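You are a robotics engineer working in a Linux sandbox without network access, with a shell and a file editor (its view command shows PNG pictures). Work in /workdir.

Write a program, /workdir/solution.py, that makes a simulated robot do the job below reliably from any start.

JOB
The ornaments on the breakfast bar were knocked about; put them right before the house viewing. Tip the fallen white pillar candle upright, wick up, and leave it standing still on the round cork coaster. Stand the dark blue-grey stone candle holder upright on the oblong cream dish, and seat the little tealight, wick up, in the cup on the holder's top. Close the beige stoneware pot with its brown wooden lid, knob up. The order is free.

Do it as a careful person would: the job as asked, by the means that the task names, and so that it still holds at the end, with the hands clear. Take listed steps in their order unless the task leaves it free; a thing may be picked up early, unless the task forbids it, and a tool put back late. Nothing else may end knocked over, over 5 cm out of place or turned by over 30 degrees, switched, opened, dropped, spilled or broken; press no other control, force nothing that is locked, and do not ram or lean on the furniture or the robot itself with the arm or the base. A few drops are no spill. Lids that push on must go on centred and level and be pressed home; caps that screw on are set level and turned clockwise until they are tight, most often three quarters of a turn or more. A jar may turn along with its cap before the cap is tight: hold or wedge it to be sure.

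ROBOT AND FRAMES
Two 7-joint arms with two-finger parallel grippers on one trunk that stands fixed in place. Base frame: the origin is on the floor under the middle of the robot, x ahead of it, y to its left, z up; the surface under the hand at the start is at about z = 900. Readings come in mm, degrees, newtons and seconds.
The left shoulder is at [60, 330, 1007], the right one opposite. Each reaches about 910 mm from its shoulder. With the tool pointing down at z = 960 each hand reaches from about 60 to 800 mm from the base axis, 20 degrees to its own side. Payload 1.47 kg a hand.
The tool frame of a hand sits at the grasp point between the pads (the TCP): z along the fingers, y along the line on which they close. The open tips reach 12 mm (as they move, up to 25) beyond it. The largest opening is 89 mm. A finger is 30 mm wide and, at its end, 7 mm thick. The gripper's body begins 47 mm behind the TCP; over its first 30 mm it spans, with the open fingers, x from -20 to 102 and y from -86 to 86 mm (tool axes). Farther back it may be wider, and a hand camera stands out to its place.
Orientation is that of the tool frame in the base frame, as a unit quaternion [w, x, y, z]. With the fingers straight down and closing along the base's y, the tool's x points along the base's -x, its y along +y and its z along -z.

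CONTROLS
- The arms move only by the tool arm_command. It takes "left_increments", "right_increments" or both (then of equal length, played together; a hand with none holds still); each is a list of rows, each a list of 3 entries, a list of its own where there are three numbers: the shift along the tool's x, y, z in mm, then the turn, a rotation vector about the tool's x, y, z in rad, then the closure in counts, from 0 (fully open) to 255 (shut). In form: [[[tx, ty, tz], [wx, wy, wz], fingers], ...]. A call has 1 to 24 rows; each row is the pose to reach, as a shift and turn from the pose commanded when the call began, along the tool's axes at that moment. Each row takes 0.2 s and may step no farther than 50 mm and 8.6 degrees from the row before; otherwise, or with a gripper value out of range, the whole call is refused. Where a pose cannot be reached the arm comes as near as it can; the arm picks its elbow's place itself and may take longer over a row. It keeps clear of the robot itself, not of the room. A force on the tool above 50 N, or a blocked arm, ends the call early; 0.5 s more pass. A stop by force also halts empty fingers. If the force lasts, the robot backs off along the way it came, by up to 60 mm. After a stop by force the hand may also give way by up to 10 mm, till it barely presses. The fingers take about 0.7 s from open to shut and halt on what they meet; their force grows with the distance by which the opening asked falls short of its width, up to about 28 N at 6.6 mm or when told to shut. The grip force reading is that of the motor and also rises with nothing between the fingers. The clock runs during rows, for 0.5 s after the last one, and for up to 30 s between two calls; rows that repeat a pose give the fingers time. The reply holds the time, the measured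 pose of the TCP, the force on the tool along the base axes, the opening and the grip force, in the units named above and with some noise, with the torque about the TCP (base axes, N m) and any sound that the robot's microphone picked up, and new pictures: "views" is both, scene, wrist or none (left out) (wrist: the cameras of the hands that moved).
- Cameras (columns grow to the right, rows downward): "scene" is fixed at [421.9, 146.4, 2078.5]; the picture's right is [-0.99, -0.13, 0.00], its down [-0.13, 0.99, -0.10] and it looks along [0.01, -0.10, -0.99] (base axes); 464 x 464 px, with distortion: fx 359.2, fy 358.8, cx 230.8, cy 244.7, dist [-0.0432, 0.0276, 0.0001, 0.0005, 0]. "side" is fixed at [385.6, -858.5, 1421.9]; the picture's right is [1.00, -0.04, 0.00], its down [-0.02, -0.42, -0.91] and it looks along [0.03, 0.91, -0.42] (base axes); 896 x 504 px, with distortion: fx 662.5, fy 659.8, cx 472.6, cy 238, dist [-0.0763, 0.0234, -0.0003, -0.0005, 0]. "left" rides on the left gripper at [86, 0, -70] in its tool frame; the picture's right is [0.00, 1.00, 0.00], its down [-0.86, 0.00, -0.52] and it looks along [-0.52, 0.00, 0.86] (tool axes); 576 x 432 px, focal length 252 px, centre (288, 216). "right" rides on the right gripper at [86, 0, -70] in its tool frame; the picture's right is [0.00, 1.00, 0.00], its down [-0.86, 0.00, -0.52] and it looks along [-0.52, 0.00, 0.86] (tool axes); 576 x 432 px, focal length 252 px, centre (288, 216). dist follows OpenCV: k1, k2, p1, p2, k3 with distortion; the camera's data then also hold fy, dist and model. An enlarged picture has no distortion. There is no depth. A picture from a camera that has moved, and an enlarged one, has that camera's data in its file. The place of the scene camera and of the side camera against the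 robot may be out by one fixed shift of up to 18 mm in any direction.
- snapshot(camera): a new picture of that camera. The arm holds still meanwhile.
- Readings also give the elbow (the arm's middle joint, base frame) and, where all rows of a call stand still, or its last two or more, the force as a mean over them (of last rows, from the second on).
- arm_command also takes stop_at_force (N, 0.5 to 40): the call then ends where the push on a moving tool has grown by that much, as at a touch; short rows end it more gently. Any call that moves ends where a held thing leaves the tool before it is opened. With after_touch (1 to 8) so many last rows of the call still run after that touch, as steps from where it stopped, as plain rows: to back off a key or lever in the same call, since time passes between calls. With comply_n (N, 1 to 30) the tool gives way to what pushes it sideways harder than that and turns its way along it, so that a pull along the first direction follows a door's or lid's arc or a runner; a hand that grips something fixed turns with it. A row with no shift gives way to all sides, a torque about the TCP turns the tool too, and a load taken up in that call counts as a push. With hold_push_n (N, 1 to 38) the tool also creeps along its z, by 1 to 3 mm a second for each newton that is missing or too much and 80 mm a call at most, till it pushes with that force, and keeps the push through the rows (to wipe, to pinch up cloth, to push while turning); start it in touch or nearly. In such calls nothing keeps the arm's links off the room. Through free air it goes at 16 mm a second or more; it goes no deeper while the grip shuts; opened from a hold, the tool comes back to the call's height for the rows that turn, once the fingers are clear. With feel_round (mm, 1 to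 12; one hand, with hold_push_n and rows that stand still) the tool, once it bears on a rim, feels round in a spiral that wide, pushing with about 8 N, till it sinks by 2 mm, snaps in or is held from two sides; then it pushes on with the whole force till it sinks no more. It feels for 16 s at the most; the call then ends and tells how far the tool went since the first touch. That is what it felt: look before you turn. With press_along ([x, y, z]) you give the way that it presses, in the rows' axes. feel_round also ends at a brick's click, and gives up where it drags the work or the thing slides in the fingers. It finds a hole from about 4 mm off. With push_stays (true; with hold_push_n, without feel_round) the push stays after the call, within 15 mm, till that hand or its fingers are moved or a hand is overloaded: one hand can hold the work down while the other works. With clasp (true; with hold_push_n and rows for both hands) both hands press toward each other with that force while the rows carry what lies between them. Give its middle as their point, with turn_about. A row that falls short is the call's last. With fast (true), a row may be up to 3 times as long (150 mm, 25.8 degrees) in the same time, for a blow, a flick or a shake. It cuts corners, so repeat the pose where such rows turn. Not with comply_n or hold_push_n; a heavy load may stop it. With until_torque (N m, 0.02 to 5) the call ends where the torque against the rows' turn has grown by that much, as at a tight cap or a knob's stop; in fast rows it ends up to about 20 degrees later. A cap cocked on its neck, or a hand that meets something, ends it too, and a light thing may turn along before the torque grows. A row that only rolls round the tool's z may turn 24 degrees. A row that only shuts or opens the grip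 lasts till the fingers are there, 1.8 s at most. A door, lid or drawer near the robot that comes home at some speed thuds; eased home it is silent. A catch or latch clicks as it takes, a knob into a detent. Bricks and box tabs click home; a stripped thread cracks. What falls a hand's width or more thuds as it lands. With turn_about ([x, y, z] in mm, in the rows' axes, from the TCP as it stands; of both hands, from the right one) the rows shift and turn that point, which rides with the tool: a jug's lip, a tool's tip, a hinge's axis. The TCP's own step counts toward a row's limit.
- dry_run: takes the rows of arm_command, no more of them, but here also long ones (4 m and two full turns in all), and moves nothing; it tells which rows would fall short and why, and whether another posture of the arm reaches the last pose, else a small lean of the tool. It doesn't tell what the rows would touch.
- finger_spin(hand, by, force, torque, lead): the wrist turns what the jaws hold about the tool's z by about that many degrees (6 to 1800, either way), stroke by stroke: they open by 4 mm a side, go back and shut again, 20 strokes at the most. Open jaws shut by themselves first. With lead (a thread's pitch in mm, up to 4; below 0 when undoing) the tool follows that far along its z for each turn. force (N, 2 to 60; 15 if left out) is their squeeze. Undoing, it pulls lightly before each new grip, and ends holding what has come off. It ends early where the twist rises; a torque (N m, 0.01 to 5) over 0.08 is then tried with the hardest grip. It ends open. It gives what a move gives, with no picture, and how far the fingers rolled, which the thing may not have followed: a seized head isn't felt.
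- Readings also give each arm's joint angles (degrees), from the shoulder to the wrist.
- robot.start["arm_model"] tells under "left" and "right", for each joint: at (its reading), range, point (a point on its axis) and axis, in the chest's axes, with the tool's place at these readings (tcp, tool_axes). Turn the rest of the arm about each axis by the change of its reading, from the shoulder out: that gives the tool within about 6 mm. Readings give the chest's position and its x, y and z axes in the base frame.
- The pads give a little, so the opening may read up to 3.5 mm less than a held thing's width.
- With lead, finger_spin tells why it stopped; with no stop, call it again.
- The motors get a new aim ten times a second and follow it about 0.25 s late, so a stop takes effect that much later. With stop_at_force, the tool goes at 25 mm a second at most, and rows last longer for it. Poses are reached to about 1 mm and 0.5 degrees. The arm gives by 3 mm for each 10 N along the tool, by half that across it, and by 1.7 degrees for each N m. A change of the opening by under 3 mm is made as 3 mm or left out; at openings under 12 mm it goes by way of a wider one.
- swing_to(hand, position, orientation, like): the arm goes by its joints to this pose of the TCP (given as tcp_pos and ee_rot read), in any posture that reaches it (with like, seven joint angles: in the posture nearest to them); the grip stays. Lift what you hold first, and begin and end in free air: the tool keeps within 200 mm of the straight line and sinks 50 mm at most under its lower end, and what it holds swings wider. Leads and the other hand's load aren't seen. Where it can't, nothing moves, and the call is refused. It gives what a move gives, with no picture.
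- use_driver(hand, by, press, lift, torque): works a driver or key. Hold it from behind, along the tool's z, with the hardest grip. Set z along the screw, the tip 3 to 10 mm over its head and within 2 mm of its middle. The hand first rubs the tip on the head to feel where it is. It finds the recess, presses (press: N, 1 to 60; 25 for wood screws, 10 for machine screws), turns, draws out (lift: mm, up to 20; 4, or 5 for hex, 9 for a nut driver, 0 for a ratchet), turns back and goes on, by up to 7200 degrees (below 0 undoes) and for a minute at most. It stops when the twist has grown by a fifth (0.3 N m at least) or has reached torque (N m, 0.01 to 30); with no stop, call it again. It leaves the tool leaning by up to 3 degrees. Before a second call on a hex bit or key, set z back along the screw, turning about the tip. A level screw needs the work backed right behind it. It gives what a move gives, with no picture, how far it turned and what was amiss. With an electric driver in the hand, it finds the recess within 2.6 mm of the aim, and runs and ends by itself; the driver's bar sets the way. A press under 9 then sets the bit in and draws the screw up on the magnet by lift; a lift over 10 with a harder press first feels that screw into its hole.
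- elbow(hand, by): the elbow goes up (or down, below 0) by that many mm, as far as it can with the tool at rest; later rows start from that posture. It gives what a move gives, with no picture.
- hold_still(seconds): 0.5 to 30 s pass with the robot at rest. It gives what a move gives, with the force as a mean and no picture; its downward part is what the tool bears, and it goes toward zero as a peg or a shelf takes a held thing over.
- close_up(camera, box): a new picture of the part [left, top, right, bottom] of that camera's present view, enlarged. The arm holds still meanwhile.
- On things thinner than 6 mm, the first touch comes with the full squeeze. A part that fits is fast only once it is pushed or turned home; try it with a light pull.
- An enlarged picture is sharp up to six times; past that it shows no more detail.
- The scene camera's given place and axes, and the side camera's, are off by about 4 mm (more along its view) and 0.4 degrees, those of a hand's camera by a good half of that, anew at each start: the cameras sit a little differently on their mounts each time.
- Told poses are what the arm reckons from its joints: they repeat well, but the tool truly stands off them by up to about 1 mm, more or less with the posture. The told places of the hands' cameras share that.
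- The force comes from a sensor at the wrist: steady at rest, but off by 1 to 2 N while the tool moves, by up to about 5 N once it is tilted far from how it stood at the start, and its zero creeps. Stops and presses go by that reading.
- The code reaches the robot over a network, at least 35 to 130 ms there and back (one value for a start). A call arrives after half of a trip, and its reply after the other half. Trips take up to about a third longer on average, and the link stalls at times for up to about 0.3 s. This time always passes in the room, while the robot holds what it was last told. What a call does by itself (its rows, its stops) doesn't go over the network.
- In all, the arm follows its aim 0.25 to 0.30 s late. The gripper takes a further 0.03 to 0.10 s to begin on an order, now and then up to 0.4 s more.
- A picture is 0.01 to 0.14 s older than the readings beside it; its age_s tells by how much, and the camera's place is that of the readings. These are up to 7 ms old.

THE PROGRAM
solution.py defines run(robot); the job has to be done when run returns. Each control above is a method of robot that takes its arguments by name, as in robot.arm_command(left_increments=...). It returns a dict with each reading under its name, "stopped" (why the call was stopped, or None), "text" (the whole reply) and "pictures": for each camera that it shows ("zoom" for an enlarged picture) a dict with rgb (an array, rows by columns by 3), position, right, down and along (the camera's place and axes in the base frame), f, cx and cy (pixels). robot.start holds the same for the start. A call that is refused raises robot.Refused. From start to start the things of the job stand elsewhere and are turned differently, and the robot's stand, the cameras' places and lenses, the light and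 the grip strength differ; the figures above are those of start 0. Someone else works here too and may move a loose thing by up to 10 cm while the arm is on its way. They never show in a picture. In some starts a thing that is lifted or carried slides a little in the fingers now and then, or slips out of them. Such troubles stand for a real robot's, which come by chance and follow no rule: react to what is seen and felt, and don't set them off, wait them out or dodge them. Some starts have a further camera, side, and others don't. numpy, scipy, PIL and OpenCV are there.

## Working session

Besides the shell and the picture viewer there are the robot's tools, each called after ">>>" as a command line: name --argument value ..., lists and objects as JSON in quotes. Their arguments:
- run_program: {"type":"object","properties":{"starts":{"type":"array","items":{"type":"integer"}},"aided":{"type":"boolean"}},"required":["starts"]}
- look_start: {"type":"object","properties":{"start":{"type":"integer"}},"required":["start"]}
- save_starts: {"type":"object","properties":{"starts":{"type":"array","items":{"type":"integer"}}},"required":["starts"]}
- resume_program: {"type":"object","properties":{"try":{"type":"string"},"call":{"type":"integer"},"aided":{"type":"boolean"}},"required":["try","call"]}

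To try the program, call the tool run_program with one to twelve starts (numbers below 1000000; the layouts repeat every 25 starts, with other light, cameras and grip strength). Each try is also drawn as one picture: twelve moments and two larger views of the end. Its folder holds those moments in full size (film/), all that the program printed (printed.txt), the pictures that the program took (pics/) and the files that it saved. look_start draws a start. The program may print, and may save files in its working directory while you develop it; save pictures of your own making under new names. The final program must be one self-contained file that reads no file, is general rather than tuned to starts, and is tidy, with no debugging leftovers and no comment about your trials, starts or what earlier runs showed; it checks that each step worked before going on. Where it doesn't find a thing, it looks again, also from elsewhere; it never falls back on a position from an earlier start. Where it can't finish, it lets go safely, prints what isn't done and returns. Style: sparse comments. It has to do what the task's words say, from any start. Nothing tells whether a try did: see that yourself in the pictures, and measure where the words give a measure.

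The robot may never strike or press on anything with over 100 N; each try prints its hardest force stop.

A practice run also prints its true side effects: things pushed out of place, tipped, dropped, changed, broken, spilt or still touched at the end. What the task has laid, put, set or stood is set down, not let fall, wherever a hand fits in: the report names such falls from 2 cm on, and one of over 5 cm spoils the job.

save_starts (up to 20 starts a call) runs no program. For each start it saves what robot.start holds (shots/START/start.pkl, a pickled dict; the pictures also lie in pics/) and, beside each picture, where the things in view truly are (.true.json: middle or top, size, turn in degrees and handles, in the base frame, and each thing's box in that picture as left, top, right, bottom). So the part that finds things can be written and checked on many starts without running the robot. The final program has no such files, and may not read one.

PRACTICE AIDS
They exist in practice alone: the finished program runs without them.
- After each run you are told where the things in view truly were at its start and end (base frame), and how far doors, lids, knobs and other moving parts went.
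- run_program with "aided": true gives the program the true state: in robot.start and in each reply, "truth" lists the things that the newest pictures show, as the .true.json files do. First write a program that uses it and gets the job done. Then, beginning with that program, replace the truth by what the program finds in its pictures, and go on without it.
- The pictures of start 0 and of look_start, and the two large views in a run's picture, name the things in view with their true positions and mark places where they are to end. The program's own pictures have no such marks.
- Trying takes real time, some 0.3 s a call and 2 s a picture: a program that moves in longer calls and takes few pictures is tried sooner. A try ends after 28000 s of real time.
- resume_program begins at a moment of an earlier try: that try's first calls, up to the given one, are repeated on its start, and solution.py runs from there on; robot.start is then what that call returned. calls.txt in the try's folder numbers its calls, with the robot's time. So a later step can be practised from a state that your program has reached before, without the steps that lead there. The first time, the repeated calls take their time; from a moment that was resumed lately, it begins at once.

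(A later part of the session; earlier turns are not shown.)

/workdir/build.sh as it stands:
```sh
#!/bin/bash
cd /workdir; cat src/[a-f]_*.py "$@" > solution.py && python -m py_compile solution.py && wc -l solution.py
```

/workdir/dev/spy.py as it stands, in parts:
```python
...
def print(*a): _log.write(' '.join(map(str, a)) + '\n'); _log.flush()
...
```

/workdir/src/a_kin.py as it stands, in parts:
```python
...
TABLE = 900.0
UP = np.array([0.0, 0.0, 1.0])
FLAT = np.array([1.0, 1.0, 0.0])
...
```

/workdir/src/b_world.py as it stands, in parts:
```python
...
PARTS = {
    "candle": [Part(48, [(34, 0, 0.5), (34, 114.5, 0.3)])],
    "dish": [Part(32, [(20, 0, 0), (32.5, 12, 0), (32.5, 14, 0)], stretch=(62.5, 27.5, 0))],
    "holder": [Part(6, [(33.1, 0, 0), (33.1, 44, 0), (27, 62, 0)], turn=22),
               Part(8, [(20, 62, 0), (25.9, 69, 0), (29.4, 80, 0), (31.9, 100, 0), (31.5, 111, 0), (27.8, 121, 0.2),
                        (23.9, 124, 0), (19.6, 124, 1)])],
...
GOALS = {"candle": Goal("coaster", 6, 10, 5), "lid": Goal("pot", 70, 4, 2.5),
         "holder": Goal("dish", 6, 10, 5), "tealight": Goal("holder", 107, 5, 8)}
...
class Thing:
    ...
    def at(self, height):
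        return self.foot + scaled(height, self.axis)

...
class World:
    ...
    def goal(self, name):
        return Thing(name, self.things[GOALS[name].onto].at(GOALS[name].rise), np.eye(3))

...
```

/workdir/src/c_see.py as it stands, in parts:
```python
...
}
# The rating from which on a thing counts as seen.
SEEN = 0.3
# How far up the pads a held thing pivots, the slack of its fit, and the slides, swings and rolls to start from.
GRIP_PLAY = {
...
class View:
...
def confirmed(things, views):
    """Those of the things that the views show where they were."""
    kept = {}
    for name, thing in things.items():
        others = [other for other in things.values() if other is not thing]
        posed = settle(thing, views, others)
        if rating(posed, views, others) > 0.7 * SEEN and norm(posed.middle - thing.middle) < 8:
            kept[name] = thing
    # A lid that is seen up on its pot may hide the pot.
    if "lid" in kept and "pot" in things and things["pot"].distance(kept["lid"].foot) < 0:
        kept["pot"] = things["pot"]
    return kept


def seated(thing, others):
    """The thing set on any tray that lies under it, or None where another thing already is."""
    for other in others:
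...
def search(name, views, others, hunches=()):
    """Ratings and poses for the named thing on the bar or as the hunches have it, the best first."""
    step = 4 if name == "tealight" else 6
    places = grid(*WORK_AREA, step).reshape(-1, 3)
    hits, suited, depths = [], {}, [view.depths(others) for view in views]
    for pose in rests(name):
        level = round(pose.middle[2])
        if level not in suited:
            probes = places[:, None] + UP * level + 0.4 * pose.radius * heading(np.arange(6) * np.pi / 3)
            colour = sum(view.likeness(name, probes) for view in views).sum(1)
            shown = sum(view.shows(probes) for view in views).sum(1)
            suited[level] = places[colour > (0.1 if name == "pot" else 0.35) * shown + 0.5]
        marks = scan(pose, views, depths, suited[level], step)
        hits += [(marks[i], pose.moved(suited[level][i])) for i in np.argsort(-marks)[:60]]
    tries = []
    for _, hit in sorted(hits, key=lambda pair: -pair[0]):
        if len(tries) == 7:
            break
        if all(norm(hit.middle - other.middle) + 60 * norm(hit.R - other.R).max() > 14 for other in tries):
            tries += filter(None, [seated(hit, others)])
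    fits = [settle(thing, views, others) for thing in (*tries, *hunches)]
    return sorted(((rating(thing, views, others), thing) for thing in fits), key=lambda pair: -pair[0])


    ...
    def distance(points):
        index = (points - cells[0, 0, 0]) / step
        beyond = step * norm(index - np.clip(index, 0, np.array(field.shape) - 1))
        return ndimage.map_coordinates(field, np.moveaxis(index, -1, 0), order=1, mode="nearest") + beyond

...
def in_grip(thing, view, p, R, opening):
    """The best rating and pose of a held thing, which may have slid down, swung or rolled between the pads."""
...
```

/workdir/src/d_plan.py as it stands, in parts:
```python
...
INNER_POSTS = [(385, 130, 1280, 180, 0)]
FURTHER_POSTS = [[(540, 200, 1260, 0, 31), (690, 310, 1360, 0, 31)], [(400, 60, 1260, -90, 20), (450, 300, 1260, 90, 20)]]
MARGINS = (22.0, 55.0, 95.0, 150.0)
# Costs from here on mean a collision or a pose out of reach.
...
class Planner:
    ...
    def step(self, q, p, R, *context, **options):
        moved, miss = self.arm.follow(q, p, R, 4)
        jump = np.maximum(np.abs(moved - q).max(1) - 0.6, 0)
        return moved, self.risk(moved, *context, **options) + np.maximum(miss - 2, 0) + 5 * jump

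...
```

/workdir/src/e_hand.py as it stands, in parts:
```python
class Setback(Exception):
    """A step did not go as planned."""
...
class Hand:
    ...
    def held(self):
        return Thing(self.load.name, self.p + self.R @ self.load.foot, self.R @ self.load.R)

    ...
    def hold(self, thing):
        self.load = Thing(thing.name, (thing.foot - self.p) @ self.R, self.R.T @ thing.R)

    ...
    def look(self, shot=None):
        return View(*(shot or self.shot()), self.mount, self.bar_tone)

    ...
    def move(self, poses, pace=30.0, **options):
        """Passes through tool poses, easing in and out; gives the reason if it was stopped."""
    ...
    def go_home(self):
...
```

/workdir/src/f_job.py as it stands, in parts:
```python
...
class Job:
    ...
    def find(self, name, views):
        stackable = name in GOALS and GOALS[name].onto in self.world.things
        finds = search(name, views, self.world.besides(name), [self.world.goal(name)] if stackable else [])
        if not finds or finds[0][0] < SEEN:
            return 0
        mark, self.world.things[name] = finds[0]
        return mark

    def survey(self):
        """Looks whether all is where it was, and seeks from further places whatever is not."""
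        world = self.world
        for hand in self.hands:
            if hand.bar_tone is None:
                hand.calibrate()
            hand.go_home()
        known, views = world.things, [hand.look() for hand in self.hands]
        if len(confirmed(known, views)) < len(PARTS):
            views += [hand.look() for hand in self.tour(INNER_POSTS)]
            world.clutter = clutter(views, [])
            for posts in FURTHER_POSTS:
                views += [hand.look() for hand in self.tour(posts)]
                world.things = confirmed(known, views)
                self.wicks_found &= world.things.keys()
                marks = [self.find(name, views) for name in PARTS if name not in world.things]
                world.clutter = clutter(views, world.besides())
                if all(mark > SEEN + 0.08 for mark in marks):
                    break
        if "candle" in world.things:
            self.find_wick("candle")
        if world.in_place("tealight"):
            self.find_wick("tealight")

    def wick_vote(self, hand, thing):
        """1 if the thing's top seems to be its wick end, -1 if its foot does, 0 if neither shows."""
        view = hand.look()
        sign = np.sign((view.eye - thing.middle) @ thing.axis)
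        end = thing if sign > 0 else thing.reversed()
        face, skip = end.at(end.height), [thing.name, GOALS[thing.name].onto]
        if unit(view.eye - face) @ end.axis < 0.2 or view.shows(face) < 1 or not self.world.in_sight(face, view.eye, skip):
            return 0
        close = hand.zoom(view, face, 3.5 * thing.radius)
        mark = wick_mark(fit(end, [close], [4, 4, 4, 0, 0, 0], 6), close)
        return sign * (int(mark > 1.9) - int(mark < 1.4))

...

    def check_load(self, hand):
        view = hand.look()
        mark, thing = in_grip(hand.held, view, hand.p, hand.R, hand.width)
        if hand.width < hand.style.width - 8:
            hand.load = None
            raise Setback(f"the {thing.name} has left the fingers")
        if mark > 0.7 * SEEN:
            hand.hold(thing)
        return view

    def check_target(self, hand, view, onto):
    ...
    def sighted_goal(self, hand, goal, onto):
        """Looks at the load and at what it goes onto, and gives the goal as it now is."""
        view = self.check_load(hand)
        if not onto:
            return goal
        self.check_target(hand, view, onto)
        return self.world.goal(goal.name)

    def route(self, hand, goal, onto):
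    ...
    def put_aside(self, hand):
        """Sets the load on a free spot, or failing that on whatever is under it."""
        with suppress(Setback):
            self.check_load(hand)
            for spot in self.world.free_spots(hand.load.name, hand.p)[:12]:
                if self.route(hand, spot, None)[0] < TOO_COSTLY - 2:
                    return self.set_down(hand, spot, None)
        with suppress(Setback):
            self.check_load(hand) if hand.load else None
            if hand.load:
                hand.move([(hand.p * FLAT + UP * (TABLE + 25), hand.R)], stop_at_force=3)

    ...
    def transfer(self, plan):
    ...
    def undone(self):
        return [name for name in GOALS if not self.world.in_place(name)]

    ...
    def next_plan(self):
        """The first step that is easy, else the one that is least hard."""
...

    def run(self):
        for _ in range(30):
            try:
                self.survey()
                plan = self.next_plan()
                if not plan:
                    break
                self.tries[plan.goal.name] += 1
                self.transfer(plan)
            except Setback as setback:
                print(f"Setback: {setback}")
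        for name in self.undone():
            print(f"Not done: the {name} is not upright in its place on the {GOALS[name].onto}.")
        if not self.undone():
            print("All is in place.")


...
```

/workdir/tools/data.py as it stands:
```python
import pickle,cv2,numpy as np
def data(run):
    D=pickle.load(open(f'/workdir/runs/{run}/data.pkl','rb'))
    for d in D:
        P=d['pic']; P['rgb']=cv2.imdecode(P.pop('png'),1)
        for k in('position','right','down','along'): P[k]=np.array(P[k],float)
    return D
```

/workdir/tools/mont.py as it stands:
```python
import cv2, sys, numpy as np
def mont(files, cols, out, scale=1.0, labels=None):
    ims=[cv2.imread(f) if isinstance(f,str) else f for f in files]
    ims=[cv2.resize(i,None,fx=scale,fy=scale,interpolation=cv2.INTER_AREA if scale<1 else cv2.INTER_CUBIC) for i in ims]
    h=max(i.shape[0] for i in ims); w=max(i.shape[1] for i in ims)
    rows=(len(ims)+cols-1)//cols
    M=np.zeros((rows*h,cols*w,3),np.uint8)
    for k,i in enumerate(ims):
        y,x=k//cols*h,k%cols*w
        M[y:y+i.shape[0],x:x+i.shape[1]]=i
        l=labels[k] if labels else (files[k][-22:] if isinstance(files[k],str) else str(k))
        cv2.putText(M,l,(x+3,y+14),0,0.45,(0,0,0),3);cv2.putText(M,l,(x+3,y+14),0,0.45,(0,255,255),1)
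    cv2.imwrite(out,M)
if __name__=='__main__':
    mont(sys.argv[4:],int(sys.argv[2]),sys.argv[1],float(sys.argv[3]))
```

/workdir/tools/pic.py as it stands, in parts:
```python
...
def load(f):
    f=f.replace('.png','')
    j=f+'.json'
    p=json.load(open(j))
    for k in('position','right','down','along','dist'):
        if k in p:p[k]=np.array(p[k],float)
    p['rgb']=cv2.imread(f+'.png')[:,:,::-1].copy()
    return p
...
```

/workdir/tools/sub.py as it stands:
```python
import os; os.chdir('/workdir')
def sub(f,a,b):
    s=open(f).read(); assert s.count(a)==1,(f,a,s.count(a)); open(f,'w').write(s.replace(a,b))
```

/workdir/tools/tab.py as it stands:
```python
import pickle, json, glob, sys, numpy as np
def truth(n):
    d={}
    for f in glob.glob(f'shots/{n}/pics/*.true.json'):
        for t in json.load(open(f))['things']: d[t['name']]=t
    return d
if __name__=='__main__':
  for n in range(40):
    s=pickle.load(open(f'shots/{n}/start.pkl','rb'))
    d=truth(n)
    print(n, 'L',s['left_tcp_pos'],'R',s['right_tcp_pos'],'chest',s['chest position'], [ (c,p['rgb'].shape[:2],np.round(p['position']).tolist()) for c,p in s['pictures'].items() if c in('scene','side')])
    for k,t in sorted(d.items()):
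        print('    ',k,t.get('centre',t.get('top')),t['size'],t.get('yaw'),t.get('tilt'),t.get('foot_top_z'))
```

```bash
cd /workdir && export OMP_NUM_THREADS=1 && cat tools/lab.py dev/t18.py dev/t10.py; cat > dev/t24.py <<'E'
import sys; sys.path.insert(0,'/workdir'); import subprocess,pickle
exec(''.join(open(f'/workdir/src/{n}.py').read() for n in ['a_kin','b_world','c_see','d_plan','e_hand','f_job']))
st=pickle.load(open('/workdir/shots/32/start.pkl','rb'))
class Rb: start=st
j=Job(Rb)
for post in [(540,200,1260,0,31),(690,310,1360,0,31),(660,300,1330,0,31),(620,300,1330,0,31),(620,300,1360,0,40),(660,300,1330,0,45),(600,300,1400,0,45),(640,330,1300,0,31),(690,310,1300,0,31)]:
    print(post,[round(h.post(*post)[1],1) for h in j.hands])
E
python dev/t24.py
```

```text
import sys,glob,pickle,time,json
sys.path.insert(0,'/workdir/tools')
from data import data
from mont import mont
exec(''.join(open(f).read() for f in sorted(glob.glob('/workdir/src/[a-f]_*.py'))))
np.set_printoptions(precision=2,suppress=True,linewidth=200)
def true_thing(n,t,ax=None):
    tilt=np.radians(t['tilt']); ax=heading(np.radians(89.))*np.sin(tilt)+UP*np.cos(tilt) if ax is None else ax
    th=Thing(n,np.array(t['centre'],float),rot(turning(UP,ax))@rot(UP*np.radians(t['yaw']-(22 if n=='holder' else 0))))
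    th.foot=th.foot-ax*dict(candle=59.5,coaster=3,holder=62,dish=8,tealight=8.5,lid=16,pot=37.5)[n]
    if n in('pot','tealight'): th.foot[2]+=.5
    return th
def view_of(d,mount=None):
    v=View(d['pic'],d['p'],d['R'],d['width'],CAMERA_PLACE if mount is None else mount); v.rgb=d['pic']['rgb']; v.d=d; return v
def draw(v,things,s=2,others=(),box=None,im=None):
    im=cv2.resize((255*(v.rgb[:,:,::-1]/255.)**.75).astype('uint8') if im is None else im,None,fx=s,fy=s,interpolation=cv2.INTER_CUBIC)
    for th in things:
        P,n,l,seen=v.outline(th,[o for o in others if o.name!=th.name]); px=v.project(P)
        for z,k in zip(px,seen):
            if abs(z)<3000: cv2.circle(im,(int((z.real+.5)*s),int((z.imag+.5)*s)),1,(0,255,0) if k else (0,0,255),-1)
    if box is not None: im=im[box[1]*s:box[3]*s,box[0]*s:box[2]*s]
    return im

from tab import truth
NAMES={'pillar candle':'candle','coaster':'coaster','stone candle holder':'holder','butter dish':'dish','tealight':'tealight','wooden lid':'lid','stoneware pot':'pot'}
def start_views(n):
    s=pickle.load(open(f'/workdir/shots/{n}/start.pkl','rb')); T={NAMES[k]:t for k,t in truth(n).items() if k in NAMES}
    return [dict(tag='start',side=side,p=np.array(s[side+'_tcp_pos']),R=Rotation.from_quat(np.roll(s[side+'_ee_rot'],-1)).as_matrix(),width=88.8,held=None,pic=s['pictures'][side],truth=T) for side in('left','right')]
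def tabletone(v):
    px=v.project(grid(*WORK_AREA,8).reshape(-1,3)+UP*TABLE); ok=sample(v.free,px)>.99
    return np.median(sample(v.tone,px[ok]),0)
def prepared(D,tag='survey'):
    out={}
    for side in('left','right'):
        S=[d for d in D if d['tag']==tag and d['side']==side]; m=camera_mount([d['pic'] for d in S])
        out[side]=(m,np.mean([tabletone(view_of(d,m)) for d in S],0))
    V=[]
    for d in D:
        v=view_of(d,out[d['side']][0]); v.bar_tone=out[d['side']][1]; V.append(v)
    return V
def data2(run):
    D=[]
    with open(f'/workdir/runs/{run}/data2.pkl','rb') as f:
        while True:
            try: D.append(pickle.load(f))
            except EOFError: break
    cal={d['side']:(d['mount'],d['bar']) for d in D if d['bar'] is not None}
    for d in D:
        d['pic']['rgb']=cv2.imdecode(d['pic'].pop('png'),1); d['mount'],d['bar']=cal[d['side']]
    return D
def V2(d):
    v=View(d['pic'],d['p'],d['R'],d['width'],d['mount'],d['bar']); v.rgb=d['pic']['rgb']; v.d=d; return v
def things_of(d): return {k:Thing(k,*t) for k,t in d['things'].items()}
def bgr(d): return (255*(d['pic']['rgb'][:,:,::-1]/255.)**.75).astype('uint8')
exec(open('/workdir/tools/lab.py').read())
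s=pickle.load(open('shots/0/start.pkl','rb'))
STANDING['holder'].tilts={75:0}
for a in sys.argv[1:]:
    D=data2(a); V=[V2(d) for d in D if not d['zoom'] and d['tag']=='survey'][4:12]; W=World(); W.things=things_of([d for d in D if 'wick' in d['tag']][0])
    W.clutter=clutter(V,W.besides()); P=Planner(W,Kinematics(s['arm_model']['right'],s['chest position']))
    for n in('candle','lid'): W.things[n]=W.goal(n)
    th=W.things['holder']; st=style_of(th); p,R,e=grasps(th); S=tool_spheres(st.opening)
    print(a,len(V),th.foot)
    for i in range(len(p)):
        y=np.degrees(bearing(R[i,:,0]))
        if abs(y)>50: continue
        c=p[i]+S[:,:3]@R[i].T; g=W.clutter(c)-S[:,3]; k=g.argmin()
        w,q,cost=P.reach(p[i:i+1],R[i:i+1],st.opening); j=cost.argmin()
        cc=P.carry(th,W.goal('holder'),'dish',q[j:j+1],p[i:i+1],R[i:i+1],st,st.withdraw)
        print(f"  y{y:.0f} t{np.degrees(np.arcsin(R[i,2,0])):.0f} gap {g[k]:.0f} sphere {S[k,:4]} cam {g[-2]:.0f} reach {cost[j]:.1f} carry {cc[0][0]:.1f}")
exec(open('/workdir/tools/lab.py').read())
ims=[]
for a in sys.argv[1:]:
    D=data2(a); V=[V2(d) for d in D if not d['zoom'] and d['tag']=='survey'][4:12]; T=things_of([d for d in D if 'wick' in d['tag']][0])
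    f=clutter(V,list(T.values())); h=T['holder'].foot
    G=grid((200,-600),(950,700),4); H=np.max([(f(G+UP*(TABLE+z))<0)*z for z in range(45,410,10)],0)
    im=cv2.applyColorMap((H/400*255).astype('uint8'),cv2.COLORMAP_TURBO); im[H==0]=0; im=cv2.resize(im,None,fx=2,fy=2,interpolation=0)
    s=cv2.resize((f(G+UP*(TABLE+105))<0).astype('uint8'),None,fx=2,fy=2,interpolation=0); cv2.drawContours(im,cv2.findContours(s,cv2.RETR_LIST,1)[0],-1,(255,0,255),1)
    px=lambda P:(int((P[1]+600)*.5),int((P[0]-200)*.5))
    for th in T.values(): cv2.circle(im,px(th.middle),int(th.radius*.5),(0,255,0),1)
    for o,r in(((84,82),62),((74,-59),52),((36,652),40),((46,792),40)): cv2.circle(im,px(h[:2]+o),int(r*.5),(255,255,255),1)
    ims.append(im)
ims=[cv2.resize(i[170:,:280],None,fx=2,fy=2,interpolation=0) for i in ims]; mont(ims,3,'dev/m1.png',1,sys.argv[1:])
(540, 200, 1260, 0, 31) [np.float64(0.0), np.float64(0.0)]
(690, 310, 1360, 0, 31) [np.float64(43.8), np.float64(43.7)]
(660, 300, 1330, 0, 31) [np.float64(0.4), np.float64(0.4)]
(620, 300, 1330, 0, 31) [np.float64(0.0), np.float64(0.0)]
(620, 300, 1360, 0, 40) [np.float64(0.0), np.float64(0.0)]
(660, 300, 1330, 0, 45) [np.float64(0.0), np.float64(0.0)]
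(600, 300, 1400, 0, 45) [np.float64(0.0), np.float64(0.0)]
(640, 330, 1300, 0, 31) [np.float64(0.0), np.float64(0.0)]
(690, 310, 1300, 0, 31) [np.float64(0.2), np.float64(0.2)]
```

View /workdir/start0/pics/000_side.png

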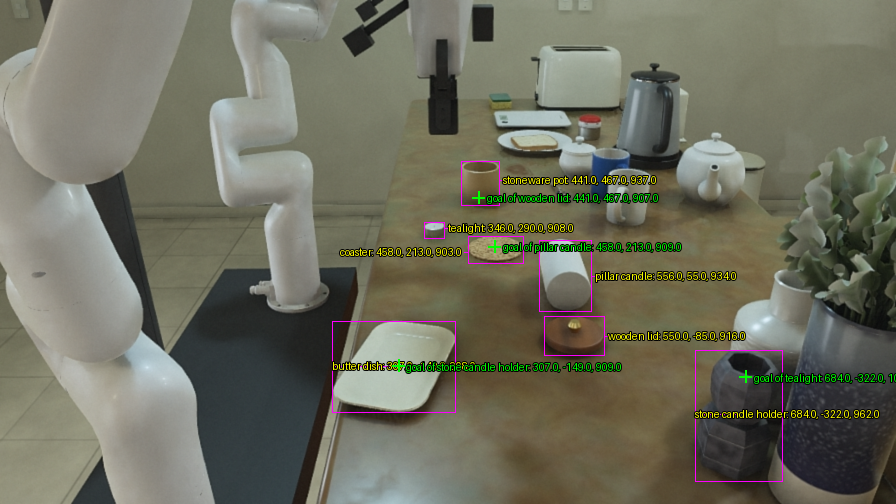

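```bash
cd /workdir && export OMP_NUM_THREADS=1 && cat tools/tab.py; python - <<'E'
import sys; sys.path.insert(0,'tools')
from tab import truth
for n in range(0,25):
    T=truth(n); h=T['stone candle holder']['centre']
    print(n,h,[(k,[round(a-b) for a,b in zip(t['centre'],h)],t['size']) for k,t in T.items() if 'leaf' in k or 'vase' in k])
E
```

```text
import pickle, json, glob, sys, numpy as np
def truth(n):
    d={}
    for f in glob.glob(f'shots/{n}/pics/*.true.json'):
        for t in json.load(open(f))['things']: d[t['name']]=t
    return d
if __name__=='__main__':
  for n in range(40):
    s=pickle.load(open(f'shots/{n}/start.pkl','rb'))
    d=truth(n)
    print(n, 'L',s['left_tcp_pos'],'R',s['right_tcp_pos'],'chest',s['chest position'], [ (c,p['rgb'].shape[:2],np.round(p['position']).tolist()) for c,p in s['pictures'].items() if c in('scene','side')])
    for k,t in sorted(d.items()):
        print('    ',k,t.get('centre',t.get('top')),t['size'],t.get('yaw'),t.get('tilt'),t.get('foot_top_z'))
0 [684.0, -322.0, 962.0] []
1 [684.0, -372.0, 962.0] []
2 [734.0, -372.0, 962.0] []
3 [684.0, -372.0, 962.0] []
4 [684.0, -422.0, 962.0] []
5 [684.0, -322.0, 962.0] [('leaf bunch', [66, -48, 130], [205.0, 153.0, 368.0])]
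6 [734.0, -372.0, 962.0] []
7 [734.0, -422.0, 962.0] []
8 [684.0, -372.0, 962.0] []
9 [684.0, -322.0, 962.0] [('leaf bunch', [66, -48, 130], [205.0, 153.0, 368.0])]
10 [684.0, -372.0, 962.0] []
11 [734.0, -322.0, 962.0] []
12 [734.0, -422.0, 962.0] [('leaf bunch', [66, -48, 130], [205.0, 153.0, 368.0])]
13 [734.0, -372.0, 962.0] []
14 [684.0, -372.0, 962.0] []
15 [734.0, -322.0, 962.0] []
16 [734.0, -322.0, 962.0] []
17 [734.0, -372.0, 962.0] []
18 [684.0, -422.0, 962.0] []
19 [684.0, -372.0, 962.0] []
20 [684.0, -422.0, 962.0] []
21 [734.0, -372.0, 962.0] []
22 [684.0, -422.0, 962.0] []
23 [734.0, -372.0, 962.0] []
24 [684.0, -422.0, 962.0] []
```

```bash
cd /workdir && export OMP_NUM_THREADS=1 && cat tools/stats.py | head -40; python tools/stats.py 014 015 016; grep -h "in_grip" runs/01[456]*/log.txt | awk '{print $4, $7}' | sort | head -30
```

```text
import sys,re,glob,numpy as np
from collections import defaultdict
S=defaultdict(list); bad=[]
for run in sys.argv[1:]:
  for f in sorted(glob.glob(f'/workdir/runs/{run}_start*/log.txt')):
    k=0
    for l in open(f):
        l=l.strip(); w=l.split()
        if not w: continue
        if w[0].startswith('next_plan'): k=0
        m=re.search(r'(\w+) \[[^\]]*\] lean ([\d.]+) ERR \[([^\]]*)\] true tilt (\d+)',l)
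        if not m: continue
        e=np.array(m[3].split(),float); dl=float(m[2])-float(m[4]); kind=w[0].split('#')[0]
        if kind=='rating': kind=f'inspect{k}'; k+=1; r=float(w[1])
        elif kind in('in_grip','check_placed','search'): r=float(w[3])
        elif kind=='check_target':
            r=float(w[3]); 
            if float(w[5])<=.3: continue
        else: continue
        S[kind,m[1]].append((r,np.hypot(*e[:2]),abs(e[2]),abs(dl)))
        if kind in('in_grip','check_placed') and (abs(dl)>3.5 or np.hypot(*e[:2])>4): bad.append(f"{f.split('/')[-2]} {w[0]} {m[1]} r{r} e{e} lean {m[2]}/{m[4]}")
for k,v in sorted(S.items()):
    v=np.array(v); print(f"{k[0]:13}{k[1]:9} n{len(v):3} rating low {np.sort(v[:,0])[:4].round(2)} med {np.median(v[:,0]):.2f} xy {np.percentile(v[:,1],90):.1f}/{v[:,1].max():.1f} z {np.percentile(v[:,2],90):.1f}/{v[:,2].max():.1f} lean {np.percentile(v[:,3],90):.1f}/{v[:,3].max():.1f}")
print('\n'.join(bad[:40]))
check_placed candle    n 28 rating low [0.   0.01 0.04 0.23] med 0.57 xy 46.1/148.0 z 28.3/32.4 lean 90.0/90.0
check_placed holder    n 26 rating low [0.51 0.54 0.55 0.55] med 0.60 xy 1.8/2.6 z 0.8/1.5 lean 0.5/0.9
check_placed lid       n 27 rating low [0.55 0.55 0.56 0.56] med 0.59 xy 1.5/1.6 z 1.1/1.4 lean 1.2/1.4
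check_placed tealight  n 26 rating low [0.5  0.51 0.51 0.51] med 0.54 xy 1.8/2.9 z 3.1/3.4 lean 3.5/5.1
check_target coaster   n 39 rating low [0.   0.03 0.24 0.24] med 0.46 xy 2.1/9.3 z 0.8/1.1 lean 0.0/0.0
check_target dish      n 15 rating low [0.03 0.16 0.34 0.48] med 0.53 xy 3.0/4.9 z 0.9/1.4 lean 0.0/0.0
check_target holder    n 63 rating low [0.43 0.44 0.45 0.45] med 0.55 xy 1.3/2.6 z 0.7/1.4 lean 0.5/0.9
check_target pot       n 61 rating low [0.37 0.41 0.42 0.42] med 0.51 xy 1.2/1.5 z 1.0/1.3 lean 0.0/0.0
in_grip      candle    n135 rating low [0.07 0.07 0.11 0.12] med 0.55 xy 18.0/46.9 z 6.1/97.7 lean 27.3/129.3
in_grip      holder    n138 rating low [0.02 0.11 0.13 0.23] med 0.56 xy 1.9/82.3 z 1.3/24.1 lean 0.7/36.7
in_grip      lid       n139 rating low [0.02 0.03 0.05 0.25] med 0.55 xy 1.3/74.7 z 1.5/21.7 lean 1.6/8.5
in_grip      tealight  n125 rating low [0.12 0.17 0.23 0.23] med 0.53 xy 1.6/2.4 z 1.6/5.2 lean 1.5/6.0
inspect0     candle    n 39 rating low [0.51 0.53 0.57 0.59] med 0.70 xy 1.3/2.1 z 1.2/2.4 lean 0.3/0.8
inspect0     holder    n 32 rating low [0.01 0.54 0.56 0.57] med 0.59 xy 2.0/55.2 z 0.5/0.6 lean 0.0/0.0
inspect0     lid       n 36 rating low [0.51 0.52 0.53 0.53] med 0.58 xy 1.2/1.7 z 0.5/1.0 lean 0.0/0.9
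inspect0     tealight  n 27 rating low [0.48 0.53 0.53 0.54] med 0.57 xy 1.5/1.9 z 0.4/1.0 lean 0.0/0.0
inspect1     candle    n 39 rating low [0.01 0.01 0.02 0.02] med 0.60 xy 1.4/1.8 z 1.6/2.4 lean 0.3/0.8
inspect1     holder    n 30 rating low [0.39 0.49 0.5  0.51] med 0.56 xy 1.6/2.2 z 0.6/1.1 lean 0.0/0.0
inspect1     lid       n 36 rating low [0.02 0.03 0.04 0.05] med 0.50 xy 69.8/95.3 z 0.5/1.0 lean 0.0/0.9
inspect1     tealight  n 27 rating low [0.   0.16 0.37 0.43] med 0.56 xy 1.6/100.9 z 0.3/0.8 lean 0.0/0.0
search       candle    n 43 rating low [0.6  0.6  0.61 0.61] med 0.68 xy 3.5/3.9 z 2.5/4.5 lean 0.9/1.5
search       coaster   n 35 rating low [0.17 0.18 0.18 0.19] med 0.56 xy 204.2/854.0 z 0.6/1.2 lean 0.0/0.0
search       dish      n 27 rating low [0.6  0.61 0.64 0.66] med 0.74 xy 1.7/2.4 z 1.1/1.5 lean 0.0/0.0
search       holder    n 32 rating low [0.35 0.41 0.43 0.47] med 0.52 xy 2.3/3.3 z 0.6/0.9 lean 0.0/0.0
search       lid       n 36 rating low [0.42 0.43 0.43 0.43] med 0.48 xy 2.1/3.2 z 0.5/0.7 lean 0.0/0.0
search       pot       n 27 rating low [0.43 0.44 0.44 0.45] med 0.51 xy 1.9/2.3 z 0.8/1.0 lean 0.0/0.0
search       tealight  n 28 rating low [0.48 0.49 0.5  0.51] med 0.56 xy 2.0/2.9 z 0.5/1.0 lean 0.0/0.0
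014_start1 in_grip#34 lid r0.42 e[-0.7 -0.7 -0.5] lean 1.6/7
014_start1 in_grip#35 lid r0.45 e[-0.2 -0.  -2. ] lean 0.9/5
014_start1 in_grip#36 lid r0.41 e[-0.3  0.  -1.6] lean 0.3/4
014_start1 in_grip#37 lid r0.48 e[-0.7 -0.8 -2.2] lean 0.1/4
014_start18 in_grip#65 tealight r0.66 e[-1.5 -1.1 -3.6] lean 5.7/0
014_start18 check_placed#70 tealight r0.7 e[-1.  -0.3 -1.8] lean 5.1/0
014_start3 in_grip#49 holder r0.42 e[16.4  4.5  1.8] lean 20.9/1
015_start25 in_grip#41 lid r0.36 e[ 0.2  0.7 -0.9] lean 1.5/10
015_start25 in_grip#42 lid r0.37 e[ 1.2  0.2 -0.1] lean 1.0/9
015_start25 in_grip#43 lid r0.4 e[ 0.3 -1.  -2.6] lean 1.8/8
015_start25 in_grip#44 lid r0.4 e[ 0.6 -0.9 -0.9] lean 1.0/8
015_start25 in_grip#86 candle r0.23 e[  1.4 -24.6  14.8] lean 44.0/55
015_start25 in_grip#87 candle r0.36 e[ 1.8  0.1 21.6] lean 18.5/10
015_start27 in_grip#16 candle r0.35 e[ -0.5   5.3 -20.1] lean 61.6/90
015_start27 in_grip#17 candle r0.64 e[  8.9  14.8 -12. ] lean 21.0/49
015_start27 in_grip#18 candle r0.62 e[ 9.9 16.7 -5.5] lean 0.9/28
015_start27 in_grip#19 candle r0.62 e[10.1 16.9 -4.9] lean 0.2/28
015_start27 in_grip#20 candle r0.61 e[10.6 16.9 -4.6] lean 0.5/28
015_start27 check_placed#21 candle r0.0 e[ 76.3 126.5  31.9] lean 0.0/90
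015_start31 in_grip#21 candle r0.54 e[-0.6  0.2 -2.7] lean 83.5/90
015_start31 in_grip#22 candle r0.54 e[ 1.1  2.2 -1.6] lean 32.1/38
015_start31 in_grip#23 candle r0.48 e[2.  0.8 0.6] lean 1.1/6
015_start31 check_placed#62 tealight r0.69 e[-1.   0.1 -3.4] lean 3.9/0
015_start35 in_grip#16 candle r0.44 e[ -0.5   8.7 -20.9] lean 55.8/87
015_start35 in_grip#17 candle r0.63 e[ -0.   13.8 -11.3] lean 25.9/50
015_start35 in_grip#18 candle r0.63 e[ 0.7 18.4 -3.3] lean 0.3/24
015_start35 in_grip#19 candle r0.62 e[ 0.2 17.4 -4. ] lean 0.5/25
015_start35 in_grip#20 candle r0.63 e[ 0.2 17.3 -3.4] lean 0.3/25
015_start35 check_placed#21 candle r0.01 e[  2.2 140.   32.1] lean 0.0/90
015_start35 in_grip#47 lid r0.33 e[ 0.2 -0.2 -3.7] lean 1.5/6
015_start35 in_grip#48 lid r0.35 e[ 1.1 -0.3 -1.1] lean 2.1/6
015_start36 in_grip#58 holder r0.13 e[-82.3   2.1  23.6] lean 36.7/0
015_start36 in_grip#90 candle r0.07 e[  2.5 -46.8  97.7] lean 129.3/0
015_start38 in_grip#16 candle r0.38 e[  0.2   6.7 -21.8] lean 59.5/90
015_start38 in_grip#17 candle r0.67 e[ 1.  21.3 -5.7] lean 0.7/31
015_start38 in_grip#18 candle r0.66 e[ 0.5 20.6 -4.9] lean 0.2/30
015_start38 in_grip#19 candle r0.66 e[ 0.3 20.6 -4.7] lean 0.3/29
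015_start38 check_placed#20 candle r0.04 e[  6.2 147.9  32.4] lean 0.0/90
015_start41 in_grip#30 lid r0.03 e[-20.2  71.9  21.7] lean 4.0/0
015_start41 in_grip#49 holder r0.23 e[-8.3 -0.6 23.8] lean 21.4/0
0.02 holder
0.02 lid
0.03 lid
0.05 lid
0.07 candle
0.07 candle
0.11 candle
0.11 holder
0.12 candle
0.12 candle
0.12 tealight
0.13 candle
0.13 holder
0.15 candle
0.17 tealight
0.23 candle
0.23 holder
0.23 tealight
0.23 tealight
0.24 tealight
0.25 lid
0.25 tealight
0.25 tealight
0.27 tealight
0.27 tealight
0.28 tealight
0.30 holder
0.30 tealight
0.30 tealight
0.31 tealight
```

```bash
cd /workdir && export OMP_NUM_THREADS=1 && cp -r src old/src4 && python - <<'E'
exec(open('tools/sub.py').read())
sub('src/d_plan.py','''FURTHER_POSTS = [[(540, 200, 1260, 0, 31), (690, 310, 1360, 0, 31)], [(400, 60, 1260, -90, 20), (450, 300, 1260, 90, 20)]]
''','''FURTHER_POSTS = [[(540, 200, 1260, 0, 31), (655, 300, 1335, 0, 31)],
                 [(400, 60, 1260, -90, 20), (450, 300, 1260, 90, 20)]]
''')
sub('src/c_see.py','''    # A lid that is seen up on its pot may hide the pot.
    if "lid" in kept and "pot" in things and things["pot"].distance(kept["lid"].foot) < 0:
        kept["pot"] = things["pot"]
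    return kept


def seated(thing, others):
''','''    return {**covered(things, kept), **kept}


def covered(known, seen):
    """Those of the known things that one of the seen things lies on, and so may hide."""
    pairs = [(seen[name], known[goal.onto]) for name, goal in GOALS.items() if name in seen and goal.onto in known]
    return {under.name: under for over, under in pairs if over.distance(under.at(under.height)) < 15}


def supported(thing, others):
''')
sub('src/c_see.py','tries += filter(None, [seated(hit, others)])','tries += filter(None, [supported(hit, others)])')
f='src/f_job.py'
sub(f,'''                marks = [self.find(name, views) for name in PARTS if name not in world.things]
''','''                marks = [self.find(name, views) for name in PARTS if name not in world.things]
                world.things = {**covered(known, world.things), **world.things}
''')
sub(f,'''    def check_load(self, hand):
        view = hand.look()
        mark, thing = in_grip(hand.held, view, hand.p, hand.R, hand.width)
        if hand.width < hand.style.width - 8:
            hand.load = None
            raise Setback(f"the {thing.name} has left the fingers")
        if mark > 0.7 * SEEN:
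            hand.hold(thing)
        return view
''','''    def check_load(self, hand, view):
        """Notes how the load now sits in the fingers; tells whether the view shows that."""
        name = hand.load.name
        if hand.width < hand.style.width - 8:
            hand.load = None
            raise Setback(f"the {name} has left the fingers")
        mark, thing = in_grip(hand.held, view, hand.p, hand.R, hand.width)
        if mark > SEEN_AGAIN:
            hand.hold(thing)
        return mark > SEEN_AGAIN
''')
sub(f,'''        view = self.check_load(hand)
        if not onto:
''','''        view = hand.look()
        self.check_load(hand, view)
        if not onto:
''')
sub(f,'''        self.check_load(hand)
        if onto == "holder":
            return hand.lowest_tip < self.world.things[onto].top + 4.5
        rise, lean = (2, 2.5) if onto == "pot" else (4.5, 5)
        return -4.5 < hand.held.foot[2] - goal.foot[2] < rise and hand.held.lean < lean
''','''        shown = self.check_load(hand, hand.look())
        if onto == "holder":
            return hand.lowest_tip < self.world.things[onto].top + 4.5
        rise, lean = (2, 2.5) if onto == "pot" else (4.5, 5)
        return shown and -4.5 < hand.held.foot[2] - goal.foot[2] < rise and hand.held.lean < lean
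''')
sub(f,'''            self.check_load(hand)
            for spot''','''            self.check_load(hand, hand.look())
            for spot''')
sub(f,'''        with suppress(Setback):
            self.check_load(hand) if hand.load else None
            if hand.load:
                hand.move([(hand.p * FLAT + UP * (TABLE + 25), hand.R)], stop_at_force=3)
''','''        if hand.load and hand.width > hand.style.width - 8:
            hand.move([(hand.p * FLAT + UP * (TABLE + 25), hand.R)], stop_at_force=3)
''')
sub(f,'''    def run(self):
        for _ in range(30):
            try:
                self.survey()
                plan = self.next_plan()
                if not plan:
                    break
                self.tries[plan.goal.name] += 1
                self.transfer(plan)
            except Setback as setback:
                print(f"Setback: {setback}")
        for name''','''    def step(self):
        """Looks round and does the next step; tells whether there was one."""
        self.survey()
        plan = self.next_plan()
        if plan:
            self.tries[plan.goal.name] += 1
            self.transfer(plan)
        return bool(plan)

    def run(self):
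        for _ in range(30):
            try:
                if not self.step() and not (self.undone() and self.step()):
                    break
            except Setback as setback:
                print(f"Setback: {setback}")
        for hand in self.hands:
            with suppress(Setback):
                hand.go_home()
        for name''')
sub('src/c_see.py','''# The rating from which on a thing counts as seen.
SEEN = 0.3
''','''# The ratings from which on a thing counts as seen: anywhere, and where it is expected.
SEEN, SEEN_AGAIN = 0.3, 0.21
''')
sub('src/c_see.py','> 0.7 * SEEN and','> SEEN_AGAIN and')
E
./build.sh dev/spy.py
```

```text
1374 solution.py
```

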